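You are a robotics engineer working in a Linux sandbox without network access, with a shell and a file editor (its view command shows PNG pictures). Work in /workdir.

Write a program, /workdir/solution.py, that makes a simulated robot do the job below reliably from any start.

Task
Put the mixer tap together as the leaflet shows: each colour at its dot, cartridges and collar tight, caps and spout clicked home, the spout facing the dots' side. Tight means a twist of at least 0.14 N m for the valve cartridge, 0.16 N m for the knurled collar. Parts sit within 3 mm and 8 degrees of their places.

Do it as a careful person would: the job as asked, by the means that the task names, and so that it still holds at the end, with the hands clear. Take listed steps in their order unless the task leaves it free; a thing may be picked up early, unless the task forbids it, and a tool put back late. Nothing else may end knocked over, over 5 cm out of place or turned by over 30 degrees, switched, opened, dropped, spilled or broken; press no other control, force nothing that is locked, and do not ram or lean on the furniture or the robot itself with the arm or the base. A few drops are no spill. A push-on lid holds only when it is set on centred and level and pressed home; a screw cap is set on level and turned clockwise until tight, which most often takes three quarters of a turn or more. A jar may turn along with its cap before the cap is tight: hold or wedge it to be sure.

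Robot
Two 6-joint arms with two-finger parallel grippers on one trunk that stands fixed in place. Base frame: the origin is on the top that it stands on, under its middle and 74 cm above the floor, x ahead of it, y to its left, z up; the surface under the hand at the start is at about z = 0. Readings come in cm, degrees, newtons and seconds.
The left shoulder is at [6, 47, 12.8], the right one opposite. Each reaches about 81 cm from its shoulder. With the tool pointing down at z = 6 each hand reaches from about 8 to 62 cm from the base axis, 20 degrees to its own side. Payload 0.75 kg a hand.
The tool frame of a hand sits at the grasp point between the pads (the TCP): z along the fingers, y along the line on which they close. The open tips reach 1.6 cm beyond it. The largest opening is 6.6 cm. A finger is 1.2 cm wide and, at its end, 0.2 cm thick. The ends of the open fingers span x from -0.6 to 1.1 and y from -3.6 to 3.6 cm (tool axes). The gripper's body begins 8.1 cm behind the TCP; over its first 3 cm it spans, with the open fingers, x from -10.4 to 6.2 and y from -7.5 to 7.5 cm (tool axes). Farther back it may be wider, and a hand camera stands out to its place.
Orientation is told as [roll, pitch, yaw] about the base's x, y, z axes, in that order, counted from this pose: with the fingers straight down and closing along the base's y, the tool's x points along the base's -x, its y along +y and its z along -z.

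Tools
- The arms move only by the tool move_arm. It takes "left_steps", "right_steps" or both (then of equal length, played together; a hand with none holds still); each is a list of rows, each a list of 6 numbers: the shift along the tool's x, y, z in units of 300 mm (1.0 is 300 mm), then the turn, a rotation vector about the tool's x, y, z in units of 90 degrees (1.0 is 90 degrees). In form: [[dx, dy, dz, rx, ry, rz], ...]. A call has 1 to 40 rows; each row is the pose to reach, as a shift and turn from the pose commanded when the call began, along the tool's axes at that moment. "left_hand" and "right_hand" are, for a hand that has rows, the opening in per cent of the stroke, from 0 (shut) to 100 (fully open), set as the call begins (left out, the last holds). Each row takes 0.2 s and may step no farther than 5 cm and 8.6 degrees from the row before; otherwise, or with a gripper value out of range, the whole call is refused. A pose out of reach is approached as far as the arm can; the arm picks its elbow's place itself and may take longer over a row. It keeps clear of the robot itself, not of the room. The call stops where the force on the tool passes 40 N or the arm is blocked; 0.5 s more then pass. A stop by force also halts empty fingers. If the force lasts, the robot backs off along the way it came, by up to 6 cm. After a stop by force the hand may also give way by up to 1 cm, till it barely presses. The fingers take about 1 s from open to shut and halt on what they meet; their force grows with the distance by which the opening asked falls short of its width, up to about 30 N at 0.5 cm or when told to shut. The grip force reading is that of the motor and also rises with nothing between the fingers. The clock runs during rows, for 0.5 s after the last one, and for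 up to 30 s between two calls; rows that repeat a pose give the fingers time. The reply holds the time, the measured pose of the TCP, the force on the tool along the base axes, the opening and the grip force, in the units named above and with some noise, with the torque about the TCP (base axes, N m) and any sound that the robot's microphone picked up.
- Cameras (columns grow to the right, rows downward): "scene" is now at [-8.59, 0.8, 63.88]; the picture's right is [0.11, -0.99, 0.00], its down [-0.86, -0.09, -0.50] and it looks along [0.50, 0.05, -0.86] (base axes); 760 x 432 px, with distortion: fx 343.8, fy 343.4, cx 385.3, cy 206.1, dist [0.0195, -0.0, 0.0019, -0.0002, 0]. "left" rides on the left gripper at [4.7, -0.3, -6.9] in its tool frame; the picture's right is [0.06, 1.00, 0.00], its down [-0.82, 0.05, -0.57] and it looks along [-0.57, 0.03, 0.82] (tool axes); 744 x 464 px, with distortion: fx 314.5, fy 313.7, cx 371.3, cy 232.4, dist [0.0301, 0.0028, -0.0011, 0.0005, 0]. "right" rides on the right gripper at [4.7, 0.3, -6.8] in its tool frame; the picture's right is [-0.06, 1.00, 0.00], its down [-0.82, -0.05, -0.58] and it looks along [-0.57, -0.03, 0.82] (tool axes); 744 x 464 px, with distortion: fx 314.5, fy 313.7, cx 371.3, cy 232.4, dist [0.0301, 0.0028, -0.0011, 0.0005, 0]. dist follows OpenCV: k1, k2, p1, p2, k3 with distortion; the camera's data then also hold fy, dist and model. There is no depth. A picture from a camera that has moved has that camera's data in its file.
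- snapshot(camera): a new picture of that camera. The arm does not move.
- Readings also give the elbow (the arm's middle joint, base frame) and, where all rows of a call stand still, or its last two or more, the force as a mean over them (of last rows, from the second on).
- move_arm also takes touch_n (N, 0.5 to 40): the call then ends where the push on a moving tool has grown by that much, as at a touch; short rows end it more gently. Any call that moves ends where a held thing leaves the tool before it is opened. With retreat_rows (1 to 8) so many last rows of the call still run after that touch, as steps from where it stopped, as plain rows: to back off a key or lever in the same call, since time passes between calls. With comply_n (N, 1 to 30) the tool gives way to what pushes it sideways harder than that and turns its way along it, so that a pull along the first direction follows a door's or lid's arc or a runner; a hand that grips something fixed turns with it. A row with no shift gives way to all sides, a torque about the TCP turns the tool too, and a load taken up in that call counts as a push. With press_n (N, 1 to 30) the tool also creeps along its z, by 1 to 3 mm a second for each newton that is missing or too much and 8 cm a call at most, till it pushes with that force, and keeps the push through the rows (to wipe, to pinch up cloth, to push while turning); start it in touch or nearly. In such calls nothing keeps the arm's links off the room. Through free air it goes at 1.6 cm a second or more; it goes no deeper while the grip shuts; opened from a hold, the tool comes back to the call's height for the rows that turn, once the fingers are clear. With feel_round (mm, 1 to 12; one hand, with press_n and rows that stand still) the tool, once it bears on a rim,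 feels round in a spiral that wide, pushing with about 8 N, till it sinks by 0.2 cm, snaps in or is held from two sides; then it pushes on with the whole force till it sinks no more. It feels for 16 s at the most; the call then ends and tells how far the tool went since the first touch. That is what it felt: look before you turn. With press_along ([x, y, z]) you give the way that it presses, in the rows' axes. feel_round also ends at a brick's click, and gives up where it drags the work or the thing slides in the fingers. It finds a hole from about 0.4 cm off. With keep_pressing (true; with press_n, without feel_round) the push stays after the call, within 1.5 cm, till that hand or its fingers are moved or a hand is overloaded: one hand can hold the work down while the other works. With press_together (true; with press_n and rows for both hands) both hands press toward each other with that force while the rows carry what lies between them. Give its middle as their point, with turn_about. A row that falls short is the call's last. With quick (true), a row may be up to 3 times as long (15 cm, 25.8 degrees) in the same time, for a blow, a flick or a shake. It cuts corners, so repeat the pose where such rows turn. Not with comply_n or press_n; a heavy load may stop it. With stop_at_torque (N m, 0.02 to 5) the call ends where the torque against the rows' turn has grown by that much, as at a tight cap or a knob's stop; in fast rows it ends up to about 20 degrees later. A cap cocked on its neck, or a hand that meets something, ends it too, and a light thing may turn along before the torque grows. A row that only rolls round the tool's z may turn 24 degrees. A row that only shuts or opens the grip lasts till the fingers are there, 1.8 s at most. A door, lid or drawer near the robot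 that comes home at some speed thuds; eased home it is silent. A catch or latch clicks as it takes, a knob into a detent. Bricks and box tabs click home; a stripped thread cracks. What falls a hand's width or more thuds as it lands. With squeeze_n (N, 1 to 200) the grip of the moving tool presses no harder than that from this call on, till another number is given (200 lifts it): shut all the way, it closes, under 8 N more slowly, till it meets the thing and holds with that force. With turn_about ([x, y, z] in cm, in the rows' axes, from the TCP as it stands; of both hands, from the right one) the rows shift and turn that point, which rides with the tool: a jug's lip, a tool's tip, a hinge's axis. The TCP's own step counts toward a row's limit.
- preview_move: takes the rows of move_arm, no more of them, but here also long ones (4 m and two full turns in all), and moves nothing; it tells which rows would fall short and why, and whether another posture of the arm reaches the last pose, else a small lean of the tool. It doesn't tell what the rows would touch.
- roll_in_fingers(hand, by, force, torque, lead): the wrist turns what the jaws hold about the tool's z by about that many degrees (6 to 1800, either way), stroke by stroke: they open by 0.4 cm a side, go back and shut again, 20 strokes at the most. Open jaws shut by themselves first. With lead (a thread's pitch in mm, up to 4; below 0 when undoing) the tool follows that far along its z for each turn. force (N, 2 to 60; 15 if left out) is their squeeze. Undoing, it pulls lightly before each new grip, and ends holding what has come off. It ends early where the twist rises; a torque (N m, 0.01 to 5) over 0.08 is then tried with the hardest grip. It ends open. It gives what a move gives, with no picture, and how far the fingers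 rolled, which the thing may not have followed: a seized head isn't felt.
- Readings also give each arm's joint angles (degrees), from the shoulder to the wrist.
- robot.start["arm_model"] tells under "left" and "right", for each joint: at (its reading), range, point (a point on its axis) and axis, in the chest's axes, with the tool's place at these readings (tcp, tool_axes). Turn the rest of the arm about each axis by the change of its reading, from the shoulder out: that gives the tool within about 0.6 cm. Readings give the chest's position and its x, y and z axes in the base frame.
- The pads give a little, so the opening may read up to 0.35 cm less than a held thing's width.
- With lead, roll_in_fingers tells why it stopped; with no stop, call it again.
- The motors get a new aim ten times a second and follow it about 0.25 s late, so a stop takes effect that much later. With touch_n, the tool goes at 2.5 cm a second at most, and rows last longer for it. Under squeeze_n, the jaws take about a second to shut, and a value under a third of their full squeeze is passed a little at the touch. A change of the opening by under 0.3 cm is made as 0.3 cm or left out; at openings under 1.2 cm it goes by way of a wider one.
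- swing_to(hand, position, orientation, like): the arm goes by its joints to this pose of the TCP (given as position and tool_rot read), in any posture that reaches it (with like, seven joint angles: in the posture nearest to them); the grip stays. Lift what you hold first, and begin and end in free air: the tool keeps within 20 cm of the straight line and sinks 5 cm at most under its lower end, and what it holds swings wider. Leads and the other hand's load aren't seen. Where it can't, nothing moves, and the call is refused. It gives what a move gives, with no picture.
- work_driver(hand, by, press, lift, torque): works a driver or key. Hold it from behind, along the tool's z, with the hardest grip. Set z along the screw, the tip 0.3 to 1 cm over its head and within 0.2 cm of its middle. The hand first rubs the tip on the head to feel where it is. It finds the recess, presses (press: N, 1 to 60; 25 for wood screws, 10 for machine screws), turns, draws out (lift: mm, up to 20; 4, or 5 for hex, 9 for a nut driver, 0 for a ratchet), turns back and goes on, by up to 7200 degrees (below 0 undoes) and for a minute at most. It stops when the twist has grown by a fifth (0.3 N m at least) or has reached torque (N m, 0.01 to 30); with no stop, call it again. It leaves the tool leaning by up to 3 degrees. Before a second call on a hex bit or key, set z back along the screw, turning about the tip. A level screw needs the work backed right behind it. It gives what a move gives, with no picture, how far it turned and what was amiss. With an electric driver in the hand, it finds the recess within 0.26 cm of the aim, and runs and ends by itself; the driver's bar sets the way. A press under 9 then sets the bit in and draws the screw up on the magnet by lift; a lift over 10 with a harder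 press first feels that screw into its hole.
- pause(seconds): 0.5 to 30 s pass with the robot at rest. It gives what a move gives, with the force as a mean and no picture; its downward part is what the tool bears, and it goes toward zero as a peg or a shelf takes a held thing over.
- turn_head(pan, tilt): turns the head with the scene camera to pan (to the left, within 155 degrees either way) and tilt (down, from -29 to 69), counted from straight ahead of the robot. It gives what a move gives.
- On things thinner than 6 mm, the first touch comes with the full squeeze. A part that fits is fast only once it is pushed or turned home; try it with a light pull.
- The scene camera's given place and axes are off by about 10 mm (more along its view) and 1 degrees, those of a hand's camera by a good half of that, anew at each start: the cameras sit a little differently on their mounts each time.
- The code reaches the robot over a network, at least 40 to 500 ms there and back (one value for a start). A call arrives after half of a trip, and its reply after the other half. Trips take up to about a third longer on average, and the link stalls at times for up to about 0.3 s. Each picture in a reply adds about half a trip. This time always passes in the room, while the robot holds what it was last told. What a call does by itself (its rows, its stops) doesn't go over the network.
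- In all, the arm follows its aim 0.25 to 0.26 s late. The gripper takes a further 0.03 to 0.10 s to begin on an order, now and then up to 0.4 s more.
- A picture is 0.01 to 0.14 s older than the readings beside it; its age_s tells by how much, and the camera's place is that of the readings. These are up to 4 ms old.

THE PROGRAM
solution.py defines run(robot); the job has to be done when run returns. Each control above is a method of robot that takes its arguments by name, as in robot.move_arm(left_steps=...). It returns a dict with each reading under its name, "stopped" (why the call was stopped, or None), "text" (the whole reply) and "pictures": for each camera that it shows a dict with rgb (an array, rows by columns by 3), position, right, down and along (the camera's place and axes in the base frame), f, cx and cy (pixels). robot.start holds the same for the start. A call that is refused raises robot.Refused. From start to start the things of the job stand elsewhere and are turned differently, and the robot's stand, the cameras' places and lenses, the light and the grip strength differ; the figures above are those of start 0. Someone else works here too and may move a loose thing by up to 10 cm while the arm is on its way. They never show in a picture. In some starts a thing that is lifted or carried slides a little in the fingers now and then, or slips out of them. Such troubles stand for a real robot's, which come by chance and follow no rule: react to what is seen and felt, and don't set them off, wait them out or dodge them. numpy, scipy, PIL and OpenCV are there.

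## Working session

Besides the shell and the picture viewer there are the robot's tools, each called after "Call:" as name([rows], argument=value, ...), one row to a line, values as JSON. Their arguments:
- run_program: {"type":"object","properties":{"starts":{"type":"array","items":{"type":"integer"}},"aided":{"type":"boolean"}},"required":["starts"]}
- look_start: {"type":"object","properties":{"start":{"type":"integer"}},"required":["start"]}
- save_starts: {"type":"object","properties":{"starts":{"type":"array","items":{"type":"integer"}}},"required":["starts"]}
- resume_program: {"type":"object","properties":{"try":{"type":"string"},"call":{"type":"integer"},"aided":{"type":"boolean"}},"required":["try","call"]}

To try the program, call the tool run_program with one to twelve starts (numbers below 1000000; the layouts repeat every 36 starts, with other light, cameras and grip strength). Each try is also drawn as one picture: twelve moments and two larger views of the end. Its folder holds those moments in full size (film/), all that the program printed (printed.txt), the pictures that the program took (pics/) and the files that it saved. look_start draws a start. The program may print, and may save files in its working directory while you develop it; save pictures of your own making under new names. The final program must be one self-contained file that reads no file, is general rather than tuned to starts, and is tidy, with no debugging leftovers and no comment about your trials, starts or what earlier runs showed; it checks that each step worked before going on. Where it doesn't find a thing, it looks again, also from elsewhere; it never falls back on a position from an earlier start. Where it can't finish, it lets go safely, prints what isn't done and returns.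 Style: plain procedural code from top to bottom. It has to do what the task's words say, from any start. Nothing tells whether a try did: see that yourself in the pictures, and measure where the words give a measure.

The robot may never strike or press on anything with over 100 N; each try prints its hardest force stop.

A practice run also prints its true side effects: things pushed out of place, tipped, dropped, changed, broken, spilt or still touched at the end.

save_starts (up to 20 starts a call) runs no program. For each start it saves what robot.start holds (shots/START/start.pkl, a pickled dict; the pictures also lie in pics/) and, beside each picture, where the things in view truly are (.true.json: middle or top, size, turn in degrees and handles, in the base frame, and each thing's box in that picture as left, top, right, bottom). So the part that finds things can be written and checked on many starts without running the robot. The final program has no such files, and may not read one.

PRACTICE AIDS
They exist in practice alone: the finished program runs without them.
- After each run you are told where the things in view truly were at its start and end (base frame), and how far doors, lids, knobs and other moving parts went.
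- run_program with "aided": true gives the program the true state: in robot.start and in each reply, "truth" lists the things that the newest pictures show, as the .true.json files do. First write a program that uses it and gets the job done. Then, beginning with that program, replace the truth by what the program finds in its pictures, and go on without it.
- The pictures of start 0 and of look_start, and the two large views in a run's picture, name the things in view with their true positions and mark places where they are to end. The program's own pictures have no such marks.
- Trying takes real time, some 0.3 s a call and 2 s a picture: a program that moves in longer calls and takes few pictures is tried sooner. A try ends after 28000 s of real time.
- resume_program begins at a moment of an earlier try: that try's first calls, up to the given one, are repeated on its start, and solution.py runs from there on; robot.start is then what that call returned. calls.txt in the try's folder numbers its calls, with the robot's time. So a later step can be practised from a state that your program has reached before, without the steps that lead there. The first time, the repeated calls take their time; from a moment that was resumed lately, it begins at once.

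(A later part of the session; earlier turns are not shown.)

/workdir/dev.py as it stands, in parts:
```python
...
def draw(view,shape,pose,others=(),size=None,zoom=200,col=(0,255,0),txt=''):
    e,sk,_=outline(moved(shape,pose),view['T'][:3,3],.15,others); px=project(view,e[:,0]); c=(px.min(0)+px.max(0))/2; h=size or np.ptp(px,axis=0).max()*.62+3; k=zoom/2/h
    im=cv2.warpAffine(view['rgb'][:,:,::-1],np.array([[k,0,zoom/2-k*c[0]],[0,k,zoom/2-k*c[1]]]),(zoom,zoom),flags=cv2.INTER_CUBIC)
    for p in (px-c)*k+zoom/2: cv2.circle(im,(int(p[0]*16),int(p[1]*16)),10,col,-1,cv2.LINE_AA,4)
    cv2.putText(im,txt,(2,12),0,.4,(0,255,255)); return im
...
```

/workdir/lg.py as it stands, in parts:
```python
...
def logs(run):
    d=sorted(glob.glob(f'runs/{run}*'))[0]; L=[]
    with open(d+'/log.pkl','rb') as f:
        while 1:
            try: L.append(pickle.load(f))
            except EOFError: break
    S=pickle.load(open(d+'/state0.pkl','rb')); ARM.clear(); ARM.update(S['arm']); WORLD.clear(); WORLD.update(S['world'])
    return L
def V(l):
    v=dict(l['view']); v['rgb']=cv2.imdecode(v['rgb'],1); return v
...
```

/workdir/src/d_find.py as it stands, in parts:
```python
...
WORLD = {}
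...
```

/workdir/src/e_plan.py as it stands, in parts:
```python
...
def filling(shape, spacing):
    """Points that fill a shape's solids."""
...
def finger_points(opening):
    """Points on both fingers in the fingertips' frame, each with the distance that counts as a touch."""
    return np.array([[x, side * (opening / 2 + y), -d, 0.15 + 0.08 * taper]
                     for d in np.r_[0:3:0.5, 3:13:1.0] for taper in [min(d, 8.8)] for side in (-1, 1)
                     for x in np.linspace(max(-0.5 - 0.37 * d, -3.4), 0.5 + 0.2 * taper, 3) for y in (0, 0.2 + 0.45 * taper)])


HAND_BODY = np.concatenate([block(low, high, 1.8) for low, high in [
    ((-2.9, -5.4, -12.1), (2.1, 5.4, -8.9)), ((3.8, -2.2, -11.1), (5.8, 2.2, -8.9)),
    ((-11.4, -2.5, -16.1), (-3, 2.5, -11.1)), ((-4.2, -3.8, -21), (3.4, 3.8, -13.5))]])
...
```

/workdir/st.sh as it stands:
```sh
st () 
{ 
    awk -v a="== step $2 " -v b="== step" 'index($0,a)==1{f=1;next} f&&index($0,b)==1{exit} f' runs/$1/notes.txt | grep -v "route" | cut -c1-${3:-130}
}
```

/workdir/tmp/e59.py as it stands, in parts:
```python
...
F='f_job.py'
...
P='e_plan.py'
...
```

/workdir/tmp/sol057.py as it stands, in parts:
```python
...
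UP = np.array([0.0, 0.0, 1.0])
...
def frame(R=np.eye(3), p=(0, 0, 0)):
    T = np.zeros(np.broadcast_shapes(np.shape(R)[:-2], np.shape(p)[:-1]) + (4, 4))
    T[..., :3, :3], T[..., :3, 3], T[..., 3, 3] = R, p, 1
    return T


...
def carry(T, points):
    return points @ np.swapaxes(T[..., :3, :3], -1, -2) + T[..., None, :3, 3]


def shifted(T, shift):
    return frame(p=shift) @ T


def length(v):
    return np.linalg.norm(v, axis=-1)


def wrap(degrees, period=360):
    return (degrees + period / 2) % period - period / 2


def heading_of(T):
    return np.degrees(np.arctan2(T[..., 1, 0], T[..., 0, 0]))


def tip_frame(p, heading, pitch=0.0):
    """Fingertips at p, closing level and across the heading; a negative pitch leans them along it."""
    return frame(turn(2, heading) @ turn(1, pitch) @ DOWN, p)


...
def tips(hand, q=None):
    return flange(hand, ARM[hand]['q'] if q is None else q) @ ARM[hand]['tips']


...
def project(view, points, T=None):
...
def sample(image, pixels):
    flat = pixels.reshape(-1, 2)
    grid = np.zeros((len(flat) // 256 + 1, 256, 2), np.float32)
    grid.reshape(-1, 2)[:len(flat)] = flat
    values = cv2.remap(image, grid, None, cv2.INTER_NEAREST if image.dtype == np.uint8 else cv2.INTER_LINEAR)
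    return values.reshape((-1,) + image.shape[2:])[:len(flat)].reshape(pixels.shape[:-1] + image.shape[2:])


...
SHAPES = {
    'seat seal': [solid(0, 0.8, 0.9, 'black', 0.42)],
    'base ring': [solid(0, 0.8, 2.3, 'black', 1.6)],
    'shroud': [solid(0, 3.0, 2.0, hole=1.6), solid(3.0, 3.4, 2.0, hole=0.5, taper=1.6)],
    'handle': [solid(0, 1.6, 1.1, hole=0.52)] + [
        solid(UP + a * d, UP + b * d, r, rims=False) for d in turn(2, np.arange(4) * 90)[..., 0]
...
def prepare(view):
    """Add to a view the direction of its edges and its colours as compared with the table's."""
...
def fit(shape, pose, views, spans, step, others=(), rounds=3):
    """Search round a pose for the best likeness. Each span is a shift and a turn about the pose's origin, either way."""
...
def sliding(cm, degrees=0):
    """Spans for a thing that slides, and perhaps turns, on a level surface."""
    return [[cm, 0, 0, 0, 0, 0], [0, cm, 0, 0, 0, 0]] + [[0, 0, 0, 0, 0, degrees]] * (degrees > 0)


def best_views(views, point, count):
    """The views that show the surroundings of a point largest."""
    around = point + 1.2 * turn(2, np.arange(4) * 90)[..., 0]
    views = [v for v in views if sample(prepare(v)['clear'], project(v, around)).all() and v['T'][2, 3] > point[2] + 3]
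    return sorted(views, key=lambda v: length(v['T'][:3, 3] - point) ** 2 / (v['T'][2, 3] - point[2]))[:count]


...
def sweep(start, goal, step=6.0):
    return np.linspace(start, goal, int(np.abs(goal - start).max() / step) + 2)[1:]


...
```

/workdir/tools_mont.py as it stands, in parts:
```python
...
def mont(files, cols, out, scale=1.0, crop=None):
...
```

View /workdir/runs/061_start145/film.png

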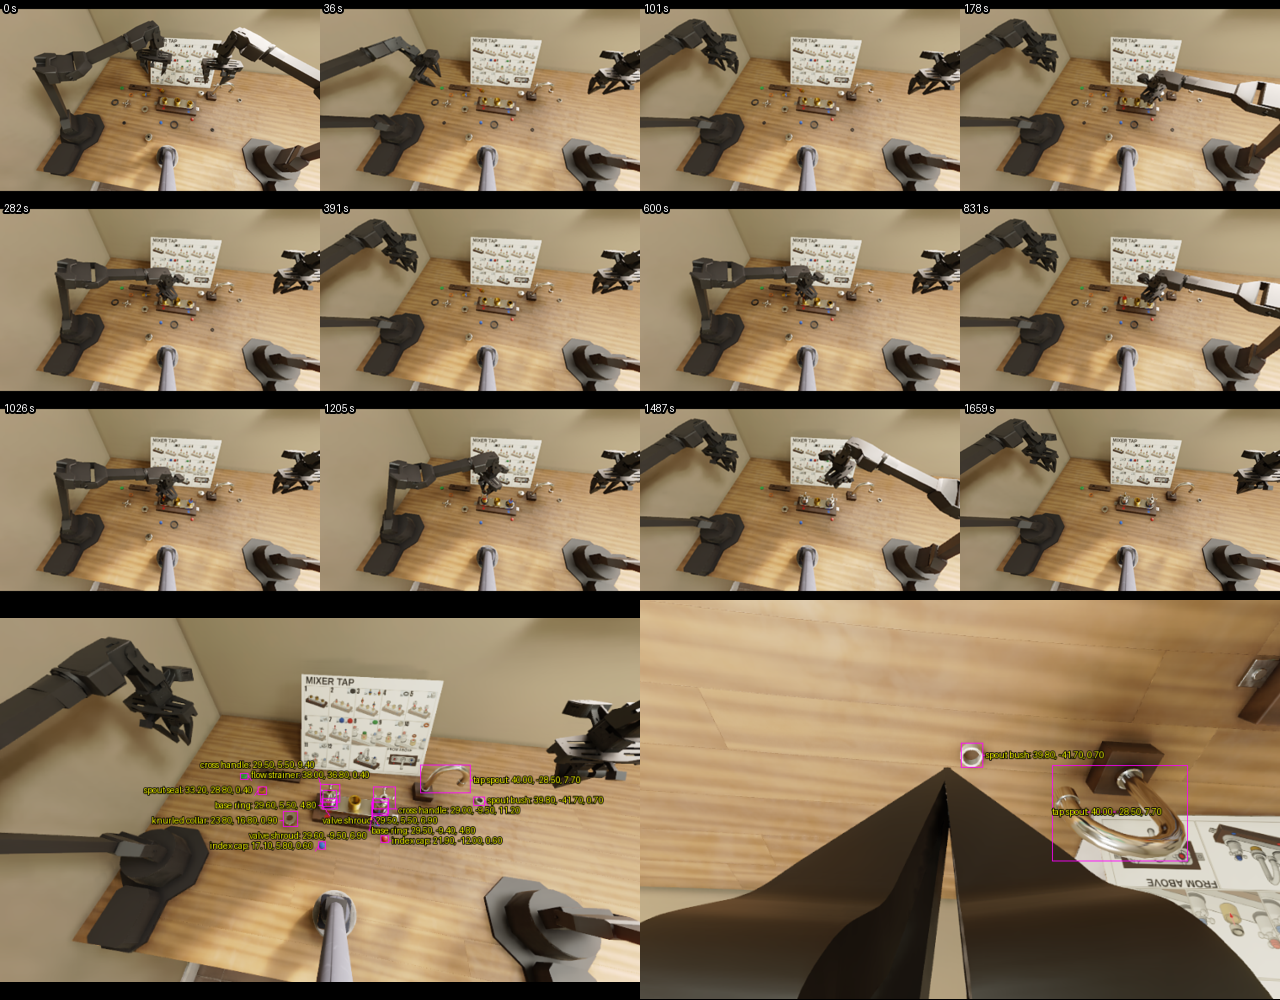

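```bash
cd /workdir && cat > t51.py <<'EOF'
from lg import *
L=logs(sys.argv[1]); H=[l for l in L if l['tag']=='in place' and l['name']=='handle'][::2]
for h in H:
    out=[]
    for l in L:
        if l['calls']<h['calls']: continue
        v=V(l); p=h['pose'][:3,3]
        if not best_views([v],p,1) or length(v['T'][:3,3]-p)>24: continue
        q,s=fit(SHAPES['handle'],h['pose'],[v],sliding(.4,45),.15,h['others'],2)
        out.append('%s/%s %d: %.0f (%.2f)'%(l['tag'],l.get('name','')[:9],l['calls'],wrap(heading_of(q)-heading_of(h['pose']),90),s))
    print(h['boss'],' | '.join(out))
EOF
python3 t51.py 061_start136; . ./st.sh; st 061_start136 14 160;  st 061_start136 15 260; st 061_start136 16 200
```

```text
red in place/handle 768: 2 (0.41) | in place/handle 768: -1 (0.35) | held/red cap 850: 2 (0.30) | last/red cap 856: -2 (0.26) | placed/red cap 860: -1 (0.21) | pressed/red cap 871: 2 (0.33) | watch/spigot 1265: -22 (0.13) | watch/collar 1265: -22 (0.13) | watch/spigot 1265: -29 (0.19) | watch/collar 1265: -29 (0.19) | locate/spout 1300: -13 (0.31) | held/spout 1307: -20 (0.31)
blue in place/handle 831: 2 (0.44) | in place/handle 831: 4 (0.43) | held/blue cap 912: 4 (0.42) | last/blue cap 917: 8 (0.29) | placed/blue cap 921: 4 (0.30) | pressed/blue cap 932: 7 (0.33) | watch/spigot 1265: -1 (0.30) | watch/collar 1265: -1 (0.30) | locate/spout 1284: 3 (0.31) | held/spout 1289: -9 (0.24) | locate/spout 1300: 4 (0.27) | held/spout 1307: 3 (0.28)
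spout seal middle left [31.31 43.96] cost 0.0 head -15 pitch 0 w 2.5 
  locate [ 0.09 -0.02  0.  ] 0.83
  locate [-0.26 -0.51  0.  ] 0.00
  FAILED [31.23 44.    2.68] 
  found again [ 0.03 -6.2   0.  ]
spout seal middle left [31.42 37.74] cost 0.2 head 60 pitch 0 w 2.5 
  locate [ 0.09 -0.05  0.  ] 0.83
  locate [0.02 0.02 0.  ] 0.81
  at [0.02 0.08 0.03]
  shut 1.52 [0.02 0.08 0.01] elbow 135
  square -0.01 0.70
  in hand [0. 0. 0.] 0.91 w 1.52 
  down 7.11 [0. 0.] [ 0.01  0.01 -0.04] [ 0.    0.07 -0.01] [-1.   2.7 -1.5] -0.01
  last 
  placed 
  tamp [0.06 0.03 0.01] [-0.3  0.9 -0.9] 1.95 0.01
  in place 0.86 caught 0.50 [0.   0.28 0.65] 
  askew 0.0
collar middle left [29.62 33.46] cost 0.0 head -30 pitch 0 w 4.4 
  locate [-0.12  0.    0.  ] 0.65
  locate [0.04 0.02 0.  ] 0.64
  at [-0.04  0.03 -0.03]
  shut 4.25 [-0.05  0.07 -0.03] elbow 134
  square 0.03 0.70
  in hand [0. 0. 0.] 0.82 w 4.21 
  down 6.85 [0. 0.] [-0.02 -0.01 -0.03] [-0.06  0.06 -0.04] [-0.8 -0.5 -1.4] -0.12 -0.04
  down [-0.04  0.08 -0.01] [-0.5  1.2 -0.9] -0.01
  last 
  placed 
  screwed 1290 w4.17 z0.00 0.04 w4.17 z0.05 0.00 w4.17 z0.15 0.03 w4.17 z-0.11 0.02 w4.17 z0.03 0.02 w4.17 z0.04 0.05 w4.17 z-0.08 0.03 w4.21 z0.04 0.05 w4.21 z-0.02 0.01 w4.17 z0.07 0.04 w4.21 z0.10 0.04 0.02 0.02 w4.21 z-0.05 0.01 0.02 0.02 w4.21 z-0.01 0.04
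  placed 
spout middle right [ 40.3  -13.87] cost 1.6 head 90 pitch -33 w 1.8 
  locate [0.07 0.24 0.  ] 0.63
  locate [ 0.12 -0.03  0.  ] 0.67
  at [-0.05 -0.02  0.04]
  shut 1.76 [-0.07  0.05 -0.01] elbow 100
  spigot [-0.11 -0.07  1.48] tilt [ 0.68 -0.63] 0.52 collar [-0.01  0.09  0.02] 0.61 w 1.76
  down 7.25 [0. 0.] [ 0.   -0.04 -0.04] [-0.04 -0.06 -0.  ] [-0.6 -0.5 -3.2] -0.0
  down [-0.03 -0.01  0.12] [ 0.8  3.5 -0.3] 0.17 0.12
  placed 
swivel left -60 of -60 cost 1.3 head 60 pitch 0
  locate [0.12 0.11 0.  ] 0.65
  locate [-0.01 -0.22  0.  ] 0.67
  at [ 0.06 -0.04  0.02]
  shut 1.68 [ 0.05 -0.03  0.01] elbow 62
  turned -58.9 [ 0.05 -0.02 -0.05] [ 2.1 -3.1  0. ]
  locate [0.07 0.1  0.  ] 0.60
  placed  askew -1.2
swivel left -1 of -1 cost 0.1 head 1 pitch 0
  locate [-0.2   0.07  0.  ] 0.59
  locate [ 0.22 -0.03  0.  ] 0.61
  at [-0.02 -0.01 -0.12]
  shut 1.72 [-0.04 -0.05 -0.07] elbow 75
  turned -1.3 [ 0.    0.05 -0.02] [ 3.1 -4.2  2. ]
  press 0.5 [ 0.01 -0.06 -0.1 ] [ 3.3 -6.1  7.8] [0.27 0.01 0.04]
  press 0.9 [-0.19 -0.11 -0.17] [ 1.8 -5.4 10. ] [ 0.21 -0.01  0.05]
  press 1.3 [-0.2  -0.2  -0.21] [ 0.9 -4.1 12. ] [ 0.25 -0.03  0.02]
   ['heard: snap'] call 1313
  press 1.7 [ 0.04  0.05 -0.27] [ 0.  -2.6 14.9] [0.19 0.08 0.02]
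  locate [-0.1   0.02  0.  ] 0.53
  placed  askew 0.5
```

```bash
cd /workdir && cat > t52.py <<'EOF'
from lg import *
run=sys.argv[1]; L=logs(run); M=pickle.load(open('runs/%s/moves.pkl'%run,'rb'))
h=[l for l in L if l['tag']=='in place' and l['name']=='handle'][::2][int(sys.argv[2])]
room=cKDTree(carry(h['pose'],filling(SHAPES['handle'],.15)))
C=np.array([l['calls'] for l in L]); 
for hand,q0,at,way,q1,n,load,c in M:
    if c<h['calls']: continue
    w=L[np.abs(C-c).argmin()]['view']['width']; q=sweep(q0,q1,.7); T=tips(hand,q); F=finger_points(w)
    g=(room.query(carry(T,F[:,:3]))[0]-F[:,3]).min(-1); b=room.query(carry(T,HAND_BODY))[0].min(-1)
    d=room.query(T[:,:3,3])[0]
    if min(g.min(),b.min()-.8)<2.2 or load and d.min()<5: print(c,hand,load,'w%.1f'%w,'finger %.1f body %.1f tip %.1f'%(g.min(),b.min(),d.min()),T[g.argmin(),:3,3],g.argmin(),len(g))
EOF
python3 t52.py 061_start136 0; awk '/== step 12 /{f=1} f' runs/061_start136/notes.txt | grep "route\|==" | cut -c1-100
```

```text
848 left red cap w1.7 finger 2.2 body 10.8 tip 2.4 [29.53 15.35 12.63] 104 105
849 left red cap w1.7 finger 2.0 body 10.9 tip 2.3 [29.64 15.37 12.46] 1 2
851 left red cap w1.7 finger 1.0 body 9.9 tip 1.2 [29.5  15.48 11.43] 1 2
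852 left red cap w1.7 finger 1.2 body 10.1 tip 1.5 [29.73 15.31 11.66] 0 1
853 left red cap w1.7 finger 1.2 body 10.0 tip 1.4 [29.6  15.37 11.59] 0 1
854 left red cap w1.7 finger 0.3 body 9.2 tip 0.5 [29.62 15.47 10.73] 2 3
855 left red cap w1.7 finger 0.3 body 9.2 tip 0.6 [29.61 15.46 10.75] 0 1
859 left None w2.6 finger 0.7 body 9.6 tip 0.9 [29.58 15.5  11.12] 0 8
862 left None w2.6 finger 1.8 body 10.8 tip 1.9 [29.78 15.41 12.13] 13 14
863 left None w2.6 finger 1.8 body 10.8 tip 2.0 [29.58 15.44 12.14] 0 1
864 left None w2.6 finger 1.3 body 10.3 tip 1.4 [29.59 15.42 11.63] 2 3
870 left None w0.0 finger 1.3 body 10.3 tip 1.5 [29.64 15.3  11.67] 0 11
946 left strainer w2.4 finger 1.6 body 8.1 tip 3.5 [27.54  9.48  9.84] 54 64
947 left strainer w2.4 finger 2.4 body 7.8 tip 4.7 [29.66  7.96  8.97] 1 2
949 left strainer w2.4 finger 2.1 body 7.0 tip 4.7 [29.69  7.89  8.17] 1 2
950 left strainer w2.4 finger 2.2 body 7.1 tip 4.9 [29.69  7.89  8.19] 0 1
951 left strainer w2.4 finger 1.9 body 6.9 tip 4.8 [29.59  8.04  8.01] 0 1
952 left strainer w2.4 finger 2.1 body 7.0 tip 4.8 [29.68  7.98  8.12] 0 1
953 left strainer w2.4 finger 2.1 body 7.0 tip 4.8 [29.69  7.97  8.14] 0 1
954 left strainer w2.4 finger 1.8 body 6.3 tip 4.9 [29.66  7.95  7.39] 1 2
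955 left strainer w2.4 finger 1.7 body 6.3 tip 4.9 [29.57  8.05  7.4 ] 0 1
959 left None w3.4 finger 1.7 body 6.7 tip 4.7 [29.59  8.03  7.78] 0 8
962 left None w3.4 finger 2.1 body 7.5 tip 4.7 [29.63  8.    8.59] 4 5
963 left None w3.4 finger 2.1 body 7.5 tip 4.7 [29.65  7.97  8.63] 0 1
964 left None w3.4 finger 1.3 body 5.1 tip 4.8 [29.63  7.93  6.19] 5 6
965 left None w3.5 finger 1.5 body 5.5 tip 4.8 [29.65  7.91  6.61] 0 10
1007 left None w3.9 finger 1.9 body 3.5 tip 11.8 [18.01 11.24  1.32] 3 4
1008 left None w3.9 finger 1.9 body 3.5 tip 12.4 [18.04 11.21  1.33] 0 1
1009 left None w3.9 finger 2.0 body 3.6 tip 12.4 [18.08 11.15  1.36] 0 1
1017 left bush w2.4 finger 2.4 body 8.4 tip 4.5 [29.54  8.19  9.51] 6 7
1018 left bush w2.4 finger 2.5 body 8.1 tip 4.7 [29.56  7.99  9.26] 0 1
1020 left bush w2.4 finger 2.1 body 7.2 tip 4.6 [29.62  7.99  8.36] 2 3
1021 left bush w2.4 finger 1.7 body 6.3 tip 4.8 [29.56  8.06  7.38] 2 3
1022 left bush w2.4 finger 1.8 body 6.3 tip 5.0 [29.65  7.99  7.45] 0 1
1026 left None w3.4 finger 1.8 body 6.7 tip 4.7 [29.66  7.98  7.82] 0 8
1034 left None w3.5 finger 1.5 body 5.9 tip 4.7 [29.63  8.01  6.98] 5 6
1035 left None w3.5 finger 1.6 body 6.3 tip 4.8 [29.64  7.98  7.36] 0 11
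1080 left spout seal w1.5 finger 2.8 body 8.1 tip 4.7 [29.82  7.96  9.22] 14 15
1081 left spout seal w1.5 finger 2.8 body 8.0 tip 4.8 [29.69  7.88  9.11] 0 1
1083 left spout seal w1.5 finger 2.2 body 7.0 tip 4.7 [29.61  8.02  8.16] 2 3
1084 left spout seal w1.5 finger 2.4 body 7.2 tip 4.9 [29.71  7.85  8.33] 0 1
1085 left spout seal w1.5 finger 2.2 body 6.9 tip 4.8 [29.65  7.96  8.08] 0 1
1086 left spout seal w1.5 finger 2.0 body 6.4 tip 4.9 [29.64  8.01  7.52] 1 2
1090 left None w3.4 finger 1.8 body 6.8 tip 4.7 [29.63  8.    7.95] 0 7
1096 left None w3.4 finger 1.7 body 6.3 tip 4.7 [29.71  7.96  7.4 ] 5 6
1097 left None w3.5 finger 1.9 body 6.7 tip 4.8 [29.72  7.94  7.78] 0 11
1118 left collar w4.2 finger 2.3 body 8.3 tip 4.7 [29.75  8.01  9.43] 13 14
1119 left collar w4.2 finger 2.2 body 8.0 tip 4.7 [29.72  8.01  9.18] 1 2
1121 left collar w4.2 finger 2.0 body 7.2 tip 4.7 [29.66  7.88  8.29] 2 3
1122 left collar w4.2 finger 1.6 body 6.2 tip 4.9 [29.61  7.98  7.28] 1 2
1123 left collar w4.2 finger 1.6 body 6.3 tip 5.0 [29.61  8.03  7.34] 0 1
1124 left collar w4.2 finger 1.7 body 6.4 tip 5.0 [29.62  7.95  7.43] 0 1
1125 left collar w4.2 finger 1.5 body 6.3 tip 5.0 [29.58  8.03  7.36] 1 2
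1129 left None w5.3 finger 1.7 body 6.7 tip 4.7 [29.59  8.    7.8 ] 0 7
1133 left None w5.3 finger 1.7 body 7.7 tip 4.5 [29.43  8.22  8.86] 4 5
1134 left None w5.3 finger 1.2 body 5.8 tip 4.5 [29.35  8.33  6.87] 3 4
1140 left None w5.3 finger 1.2 body 5.8 tip 5.0 [29.35  8.2   6.93] 0 1
1146 left None w5.3 finger 1.1 body 5.6 tip 4.9 [29.25  8.3   6.8 ] 0 1
1147 left None w5.3 finger 1.3 body 5.9 tip 5.0 [29.39  8.17  7.04] 0 1
1153 left None w5.3 finger 1.2 body 5.6 tip 5.0 [29.34  8.25  6.77] 0 1
1159 left None w5.3 finger 1.3 body 5.8 tip 5.0 [29.42  8.17  6.91] 0 1
1165 left None w5.3 finger 1.3 body 5.8 tip 5.0 [29.41  8.19  6.92] 0 1
1171 left None w5.3 finger 1.1 body 5.7 tip 4.9 [29.29  8.32  6.79] 0 1
1177 left None w5.3 finger 1.3 body 5.8 tip 4.9 [29.44  8.27  6.93] 0 1
1183 left None w5.3 finger 1.2 body 5.7 tip 4.9 [29.3   8.28  6.86] 0 1
1189 left None w5.2 finger 1.1 body 5.8 tip 4.9 [29.28  8.3   6.95] 0 1
1195 left None w5.2 finger 1.2 body 5.9 tip 4.9 [29.36  8.27  6.99] 0 1
1203 left None w5.2 finger 1.2 body 5.7 tip 5.0 [29.41  8.24  6.79] 0 1
1211 left None w5.2 finger 1.2 body 5.7 tip 5.0 [29.41  8.22  6.86] 0 1
1218 left None w5.2 finger 1.3 body 5.8 tip 4.9 [29.45  8.29  6.89] 0 1
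1229 left None w5.2 finger 1.2 body 5.8 tip 4.9 [29.36  8.28  6.93] 0 1
1238 left None w5.2 finger 1.4 body 6.3 tip 4.5 [29.46  8.22  7.47] 0 11
== step 12 calls 932 cpu 165
  route left 3 lack 0.0 gap 2.0 [13.91  5.4   5.4 ]
  route left 3 lack 0.0 gap 2.0 [9.   9.23 9.23]
== step 13 calls 969 cpu 167
  route left 3 lack 0.0 gap 2.0 [12. 22. 22.]
  route right 3 lack 0.0 gap 2.0 [22.07  5.47  5.47]
  route right 3 lack 0.0 gap 2.0 [12.   12.    3.72]
  route right 3 lack 0.0 gap 2.0 [12. 22. 22.]
  route left 3 lack 0.0 gap 2.0 [22.04  9.    5.65]
  route left 3 lack 0.0 gap 2.0 [12.   12.    9.35]
== step 14 calls 1039 cpu 174
  route left 3 lack 0.0 gap 2.0 [15.   15.    5.45]
  route left 3 lack 0.0 gap 1.9 [ 2.69 20.   20.  ]
  route left 3 lack 0.0 gap 2.0 [20.05 22.   22.  ]
  route left 3 lack 0.0 gap 2.0 [22.17 21.62 21.62]
  route left 3 lack 0.0 gap 2.0 [21.76 20.   20.  ]
  route left 3 lack 0.0 gap 2.0 [20.13 20.09 20.09]
  route left 3 lack 0.0 gap 2.0 [20.07 20.   20.  ]
  route left 3 lack 0.0 gap 2.0 [20.13  5.45  5.45]
  route left 3 lack 0.0 gap 2.0 [15.   15.    9.22]
== step 15 calls 1101 cpu 183
  route left 3 lack 0.0 gap 2.0 [15.  15.   5.6]
  route left 3 lack 0.0 gap 2.0 [15.   15.    9.41]
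  route left 3 lack 0.0 gap 1.8 [10.38 10.39 10.39]
== step 16 calls 1239 cpu 186
  route left 3 lack 0.0 gap 2.0 [11.56 22.   22.  ]
  route right 3 lack 0.0 gap 2.0 [22.04 17.52 17.52]
  route right 3 lack 0.0 gap 2.0 [26.   26.   23.73]
  route left 3 lack 0.0 gap 2.0 [22.07 13.51 13.51]
  route left 4 lack 0.0 gap 2.0 [13.43 19.   13.51 13.51]
  route right 3 lack 0.0 gap 2.0 [23.2 22.  22. ]
  route left 3 lack 0.0 gap 2.0 [23.   23.43 23.43]
  route left 3 lack 0.0 gap 2.0 [23.5  23.43 23.43]
== step 17 calls 1318 cpu 204
  route left 3 lack 0.0 gap 2.0 [23.57 22.   22.  ]
  route right 3 lack 0.0 gap 2.0 [22.07 22.   22.  ]
```

```bash
cd /workdir && cat > t53.py <<'EOF'
from lg import *
L=logs(sys.argv[1]); h=[l for l in L if l['tag']=='in place' and l['name']=='handle'][::2][int(sys.argv[2])]; ims=[]
for l in L:
    if l['calls']<h['calls']: continue
    v=V(l); px=project(v,carry(h['pose'],np.array([[2.4,0,1],[0,2.4,1],[-2.4,0,1],[0,-2.4,1]])))
    if sample(prepare(v)['clear'],px).sum()>=1: ims.append(draw(v,SHAPES['handle'],h['pose'],zoom=200,txt='%s %d'%(l['tag'],l['calls'])))
print(len(ims)); mont(ims[:35],7,'tmp/m.png',1)
EOF
python3 t53.py 061_start136 0; ls runs/061_start136/film
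```

```text
43
00_0s.png
01_60s.png
02_146s.png
03_232s.png
04_360s.png
05_556s.png
06_889s.png
07_1097s.png
08_1354s.png
09_1671s.png
10_2059s.png
11_2417s.png
```

View /workdir/tmp/m.png

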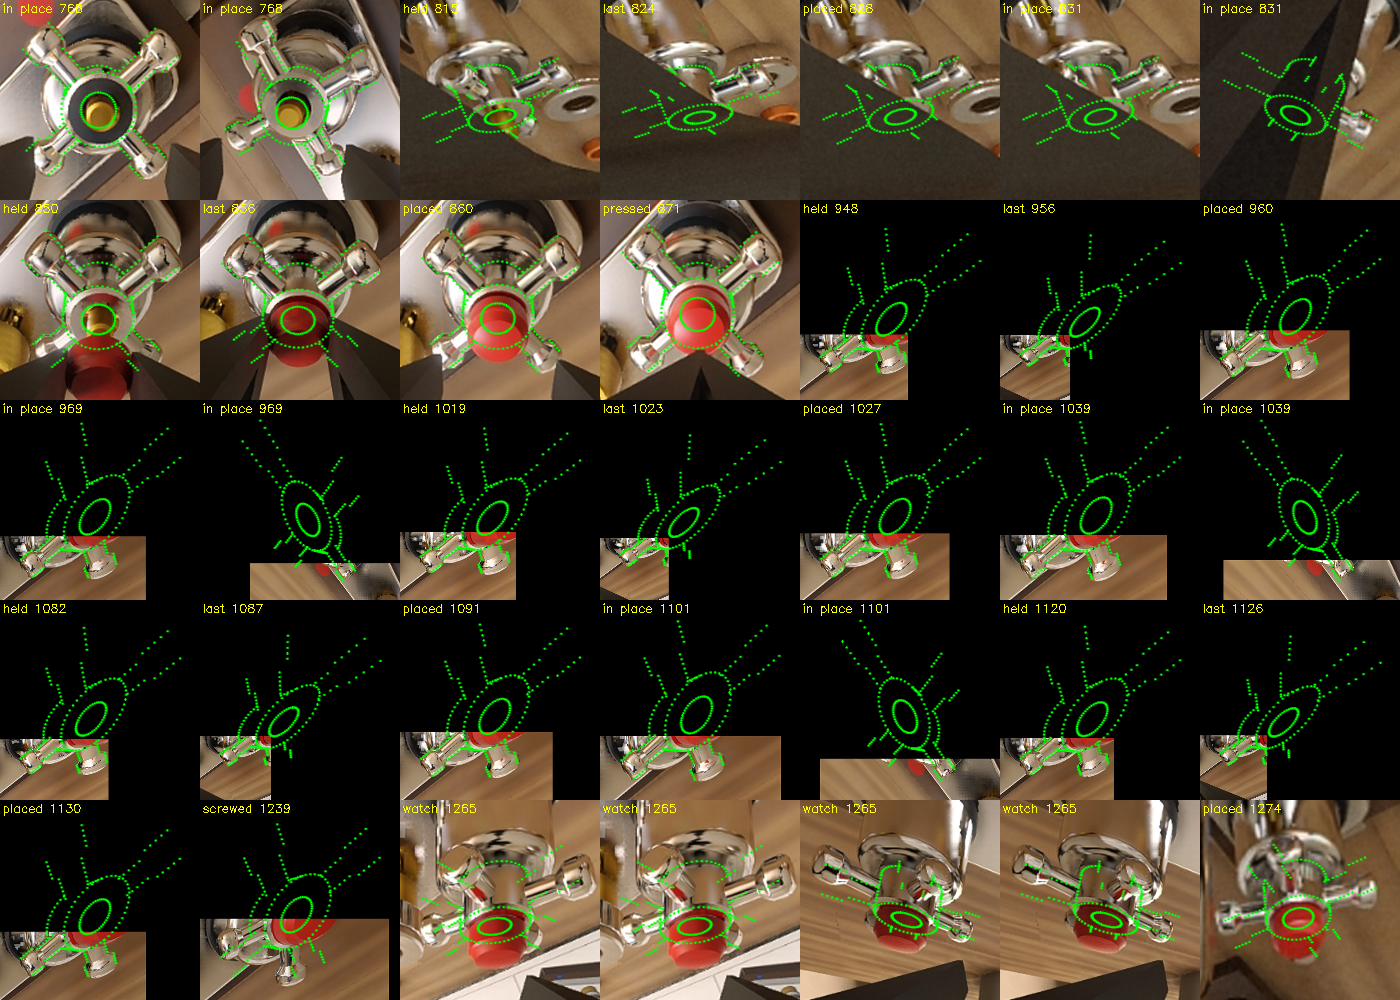

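```bash
cd /workdir && cat > t54.py <<'EOF'
from lg import *
L=logs('061_start136')
H=np.concatenate([carry(frame(p=[0,y,8.6]),filling(SHAPES['handle'],.12)) for y in (-7.5,7.5)]+[carry(frame(p=[0,y,5.2]),filling(SHAPES['shroud'],.2)) for y in (-7.5,7.5)]); room=cKDTree(H)
for w in (4.2,4.9,5.2):
    F=finger_points(w); F=np.concatenate([(F[:-1]*(1-s)+F[1:]*s)[np.abs(F[1:,1]-F[:-1,1])<2] for s in (0,.5)])
    print(w,np.array([ (room.query(carry(tip_frame(6.9*UP,h)@frame(p=[.38,0,0]),F[:,:3]))[0]-F[:,3]).min() for h in range(20,161,10)]))
M=pickle.load(open('runs/061_start136/moves.pkl','rb'))
EOF
python3 t54.py; grep screwed runs/061_start136/notes.txt | tail -1; grep -h "screwed" runs/061*/notes.txt | awk 'NR%3==0' | cut -c1-20,200-420 | head -12
```

```text
4.2 [0.39 0.55 1.04 1.5  1.99 2.35 2.74 3.17 2.74 2.35 1.99 1.5  1.05 0.55 0.39]
4.9 [0.18 0.42 1.02 1.46 2.02 2.45 2.92 3.42 2.92 2.45 2.03 1.47 1.02 0.43 0.18]
5.2 [0.04 0.37 0.95 1.45 1.97 2.41 2.9  3.42 2.9  2.41 1.97 1.45 0.95 0.37 0.04]
  screwed 1290 w4.17 z0.00 0.04 w4.17 z0.05 0.00 w4.17 z0.15 0.03 w4.17 z-0.11 0.02 w4.17 z0.03 0.02 w4.17 z0.04 0.05 w4.17 z-0.08 0.03 w4.21 z0.04 0.05 w4.21 z-0.02 0.01 w4.17 z0.07 0.04 w4.21 z0.10 0.04 0.02 0.02 w4.21 z-0.05 0.01 0.02 0.02 w4.21 z-0.01 0.04 0.34 w4.25 z0.01 0.20 0.22 0.18 0.22 0.12 0.00 w4.21 z0.05 0.22 0.18 0.23 0.44
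  screwed 1395 w4.19 0.09 0.09 0.02 w4.19 z-0.10 0.07 0.05 0.09 w4.19 z0.05 0.24 0.20 0.10 w4.32 z-0.05 0.15 0.12 0.08 w4.32 z0.01 0.24 0.15 -0.15 w4.30 z0.08 0.46 w4.30 z0.13 0.26
  screwed 1170 w4.260.02 0.07 0.08 w4.26 z0.06 0.03 0.06 0.05 w4.26 z0.13 0.06 0.44 w4.32 z0.05 0.08 0.48
  screwed 1140 w4.325 0.04 0.10 0.02 w4.18 z-0.02 0.07 0.06 0.19 w4.18 z0.04 0.44 w4.32 z0.03 0.09 0.45
  screwed 1290 w4.17 0.04 0.02 0.02 w4.21 z-0.05 0.01 0.02 0.02 w4.21 z-0.01 0.04 0.34 w4.25 z0.01 0.20 0.22 0.18 0.22 0.12 0.00 w4.21 z0.05 0.22 0.18 0.23 0.44
  screwed 1155 w2.58 0.04 0.08 0.03 w2.55 z0.04 0.04 0.05 0.06 w2.58 z-0.18 0.08 0.28 w2.55 z-0.08 0.33
  screwed 1155 w2.5707 0.05 0.06 0.08 w2.58 z-0.16 0.04 0.05 0.06 w2.58 z0.11 0.00 0.30 w2.57 z-0.02 0.25
  screwed 1155 w2.582 0.04 0.01 0.07 w2.58 z0.02 0.00 0.04 0.06 w2.58 z0.01 0.04 0.27 w2.59 z0.03 0.28
  screwed 1305 w2.56-0.02 0.01 0.05 w2.56 z0.06 0.06 0.05 0.04 w2.56 z-0.05 0.05 0.05 0.13 w2.56 z0.03 0.23 0.23 0.39 w2.56 z0.08 0.19 0.22 0.39
  screwed 1155 w2.574 0.04 0.03 0.07 w2.57 z0.04 -0.02 0.07 0.16 w2.57 z0.07 0.23 0.39 w2.57 z0.05 0.41
  screwed 1095 w2.57 0.02 0.05 0.03 w2.56 z0.01 0.05 0.03 0.25 w2.57 z0.12 0.26
```

```bash
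cd /workdir && python3 - <<'EOF'
import glob,re
import numpy as np
mx={'c':[], 'k':[]}
for f in sorted(glob.glob('runs/05[267]*/notes.txt')+glob.glob('runs/061*/notes.txt')):
    for l in open(f):
        if l.startswith('  screwed'):
            g=[x.split() for x in l.split(' w')[1:]]; k='k' if float(g[0][0])>3.5 else 'c'
            T=[[float(y) for y in x[2:]] for x in g]; base=np.median([t[0] for t in T[:9] if t])
            mx[k].append(max(max(t) for t in T if t))
            late=[t for t in T if t and max(t)>.15]
            if sum(1 for t in late for y in t if .14<y<.25)>=3: print(f[5:17],k,l.split()[1],'base %.2f'%base,late)
for k in mx: print(k,len(mx[k]),np.percentile(mx[k],[0,10,50,90,100]))
EOF
```

```text
052_start22/ c 1500 base 0.05 [[0.05, 0.31], [0.24, 0.19, 0.15, 0.02, -0.11, -0.09], [0.24, 0.12, 0.22], [0.2, 0.13, 0.33], [0.13, 0.19, 0.17, 0.16, 0.21, 0.32]]
052_start25/ c 1305 base 0.03 [[0.04, 0.24, 0.24], [0.15, 0.23, 0.01], [0.32], [0.27]]
052_start4/n c 1245 base 0.07 [[0.08, 0.07, 0.19], [0.2, 0.13, 0.05], [0.16, 0.27], [0.3]]
056_start117 c 1185 base 0.03 [[0.0, 0.03, 0.16], [0.15, 0.23, 0.28], [0.3]]
056_start120 c 1320 base 0.04 [[0.06, 0.23, 0.09], [0.24, 0.0, -0.02], [0.28], [0.2, 0.29]]
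056_start122 c 1245 base 0.05 [[0.07, 0.22, 0.24], [0.17, 0.28], [0.29]]
056_start123 c 1245 base 0.04 [[0.19, 0.24, 0.16], [0.22, 0.31], [0.26]]
056_start124 k 1395 base 0.04 [[0.04, 0.07, 0.19], [0.21, 0.1, -0.01], [0.19, 0.09, 0.13], [0.29], [0.27]]
061_start127 k 1395 base 0.04 [[0.24, 0.2, 0.1], [0.24, 0.15, -0.15], [0.46], [0.26]]
061_start136 k 1290 base 0.03 [[0.04, 0.34], [0.2, 0.22, 0.18, 0.22, 0.12, 0.0], [0.22, 0.18, 0.23, 0.44]]
061_start146 c 1305 base 0.03 [[0.23, 0.23, 0.39], [0.19, 0.22, 0.39]]
c 80 [0.26 0.27 0.32 0.4  0.47]
k 32 [0.11  0.321 0.43  0.498 0.59 ]
```

```bash
cd /workdir && cat > t55.py <<'EOF'
from lg import *
L=logs('061_start145'); P=shifted(WORLD['seats']['right','blue'],10.4*UP); ims=[]
V_=[V(l) for l in L if l['tag']=='search' and l['calls']>797]
for v in best_views(V_,P[:3,3],10): ims.append(draw(v,SHAPES['handle'],P,zoom=260,size=60)[::-1,::-1])
mont(ims,5,'tmp/m.png',1)
EOF
python3 t55.py; cat exp/drops.py
```

```text
def work(robot, first):
    rng = np.random.default_rng(int(abs(WORLD['tap'][0, 3]) * 1e4))
    real_insert, left = insert, [0]
    def spoil(robot, hand, boss, angle):
        if left[0] == 0: return real_insert(robot, hand, boss, angle)
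        left[0] -= 1; load = ARM[hand]['load']
        here = tips(hand)[:3, 3]; seat = WORLD['seats'][hand, boss][:3, 3]
        p = here + (seat - here) * rng.uniform(0, .45); p[2] = rng.uniform(8, 14)
        T = tip_frame(p, heading_of(tips(hand)) + 180, rng.uniform(-40, 0))
        if np.isfinite(strain(hand, T)): travel(robot, hand, joints_for(hand, T))
        jaws(robot, hand, 5.2); robot.pause(seconds=1.5); robot.snapshot(camera='scene')
        load['pose'] = shifted(load['pose'], (tips(hand) @ load['held'] - load['pose'])[:3, 3] * [1, 1, 0]); load['lost'], ARM[hand]['load'] = True, None
        note('  TEST DROP at', p, [(t['centre'], t['tilt']) for t in DEBUG['truth'] if 'shroud' in t['name']])
        return False
    globals()['insert'] = spoil
    for step, (name, boss) in enumerate([('shroud', 'red'), ('shroud', 'blue')]):
        left[0] = 3
        if not install(robot, name, boss): print('Not done', name, boss)
        checkpoint(robot, step + 1)
PARTS['shroud']['release'] = 4.6; PARTS['shroud']['home'] = 4.4
```

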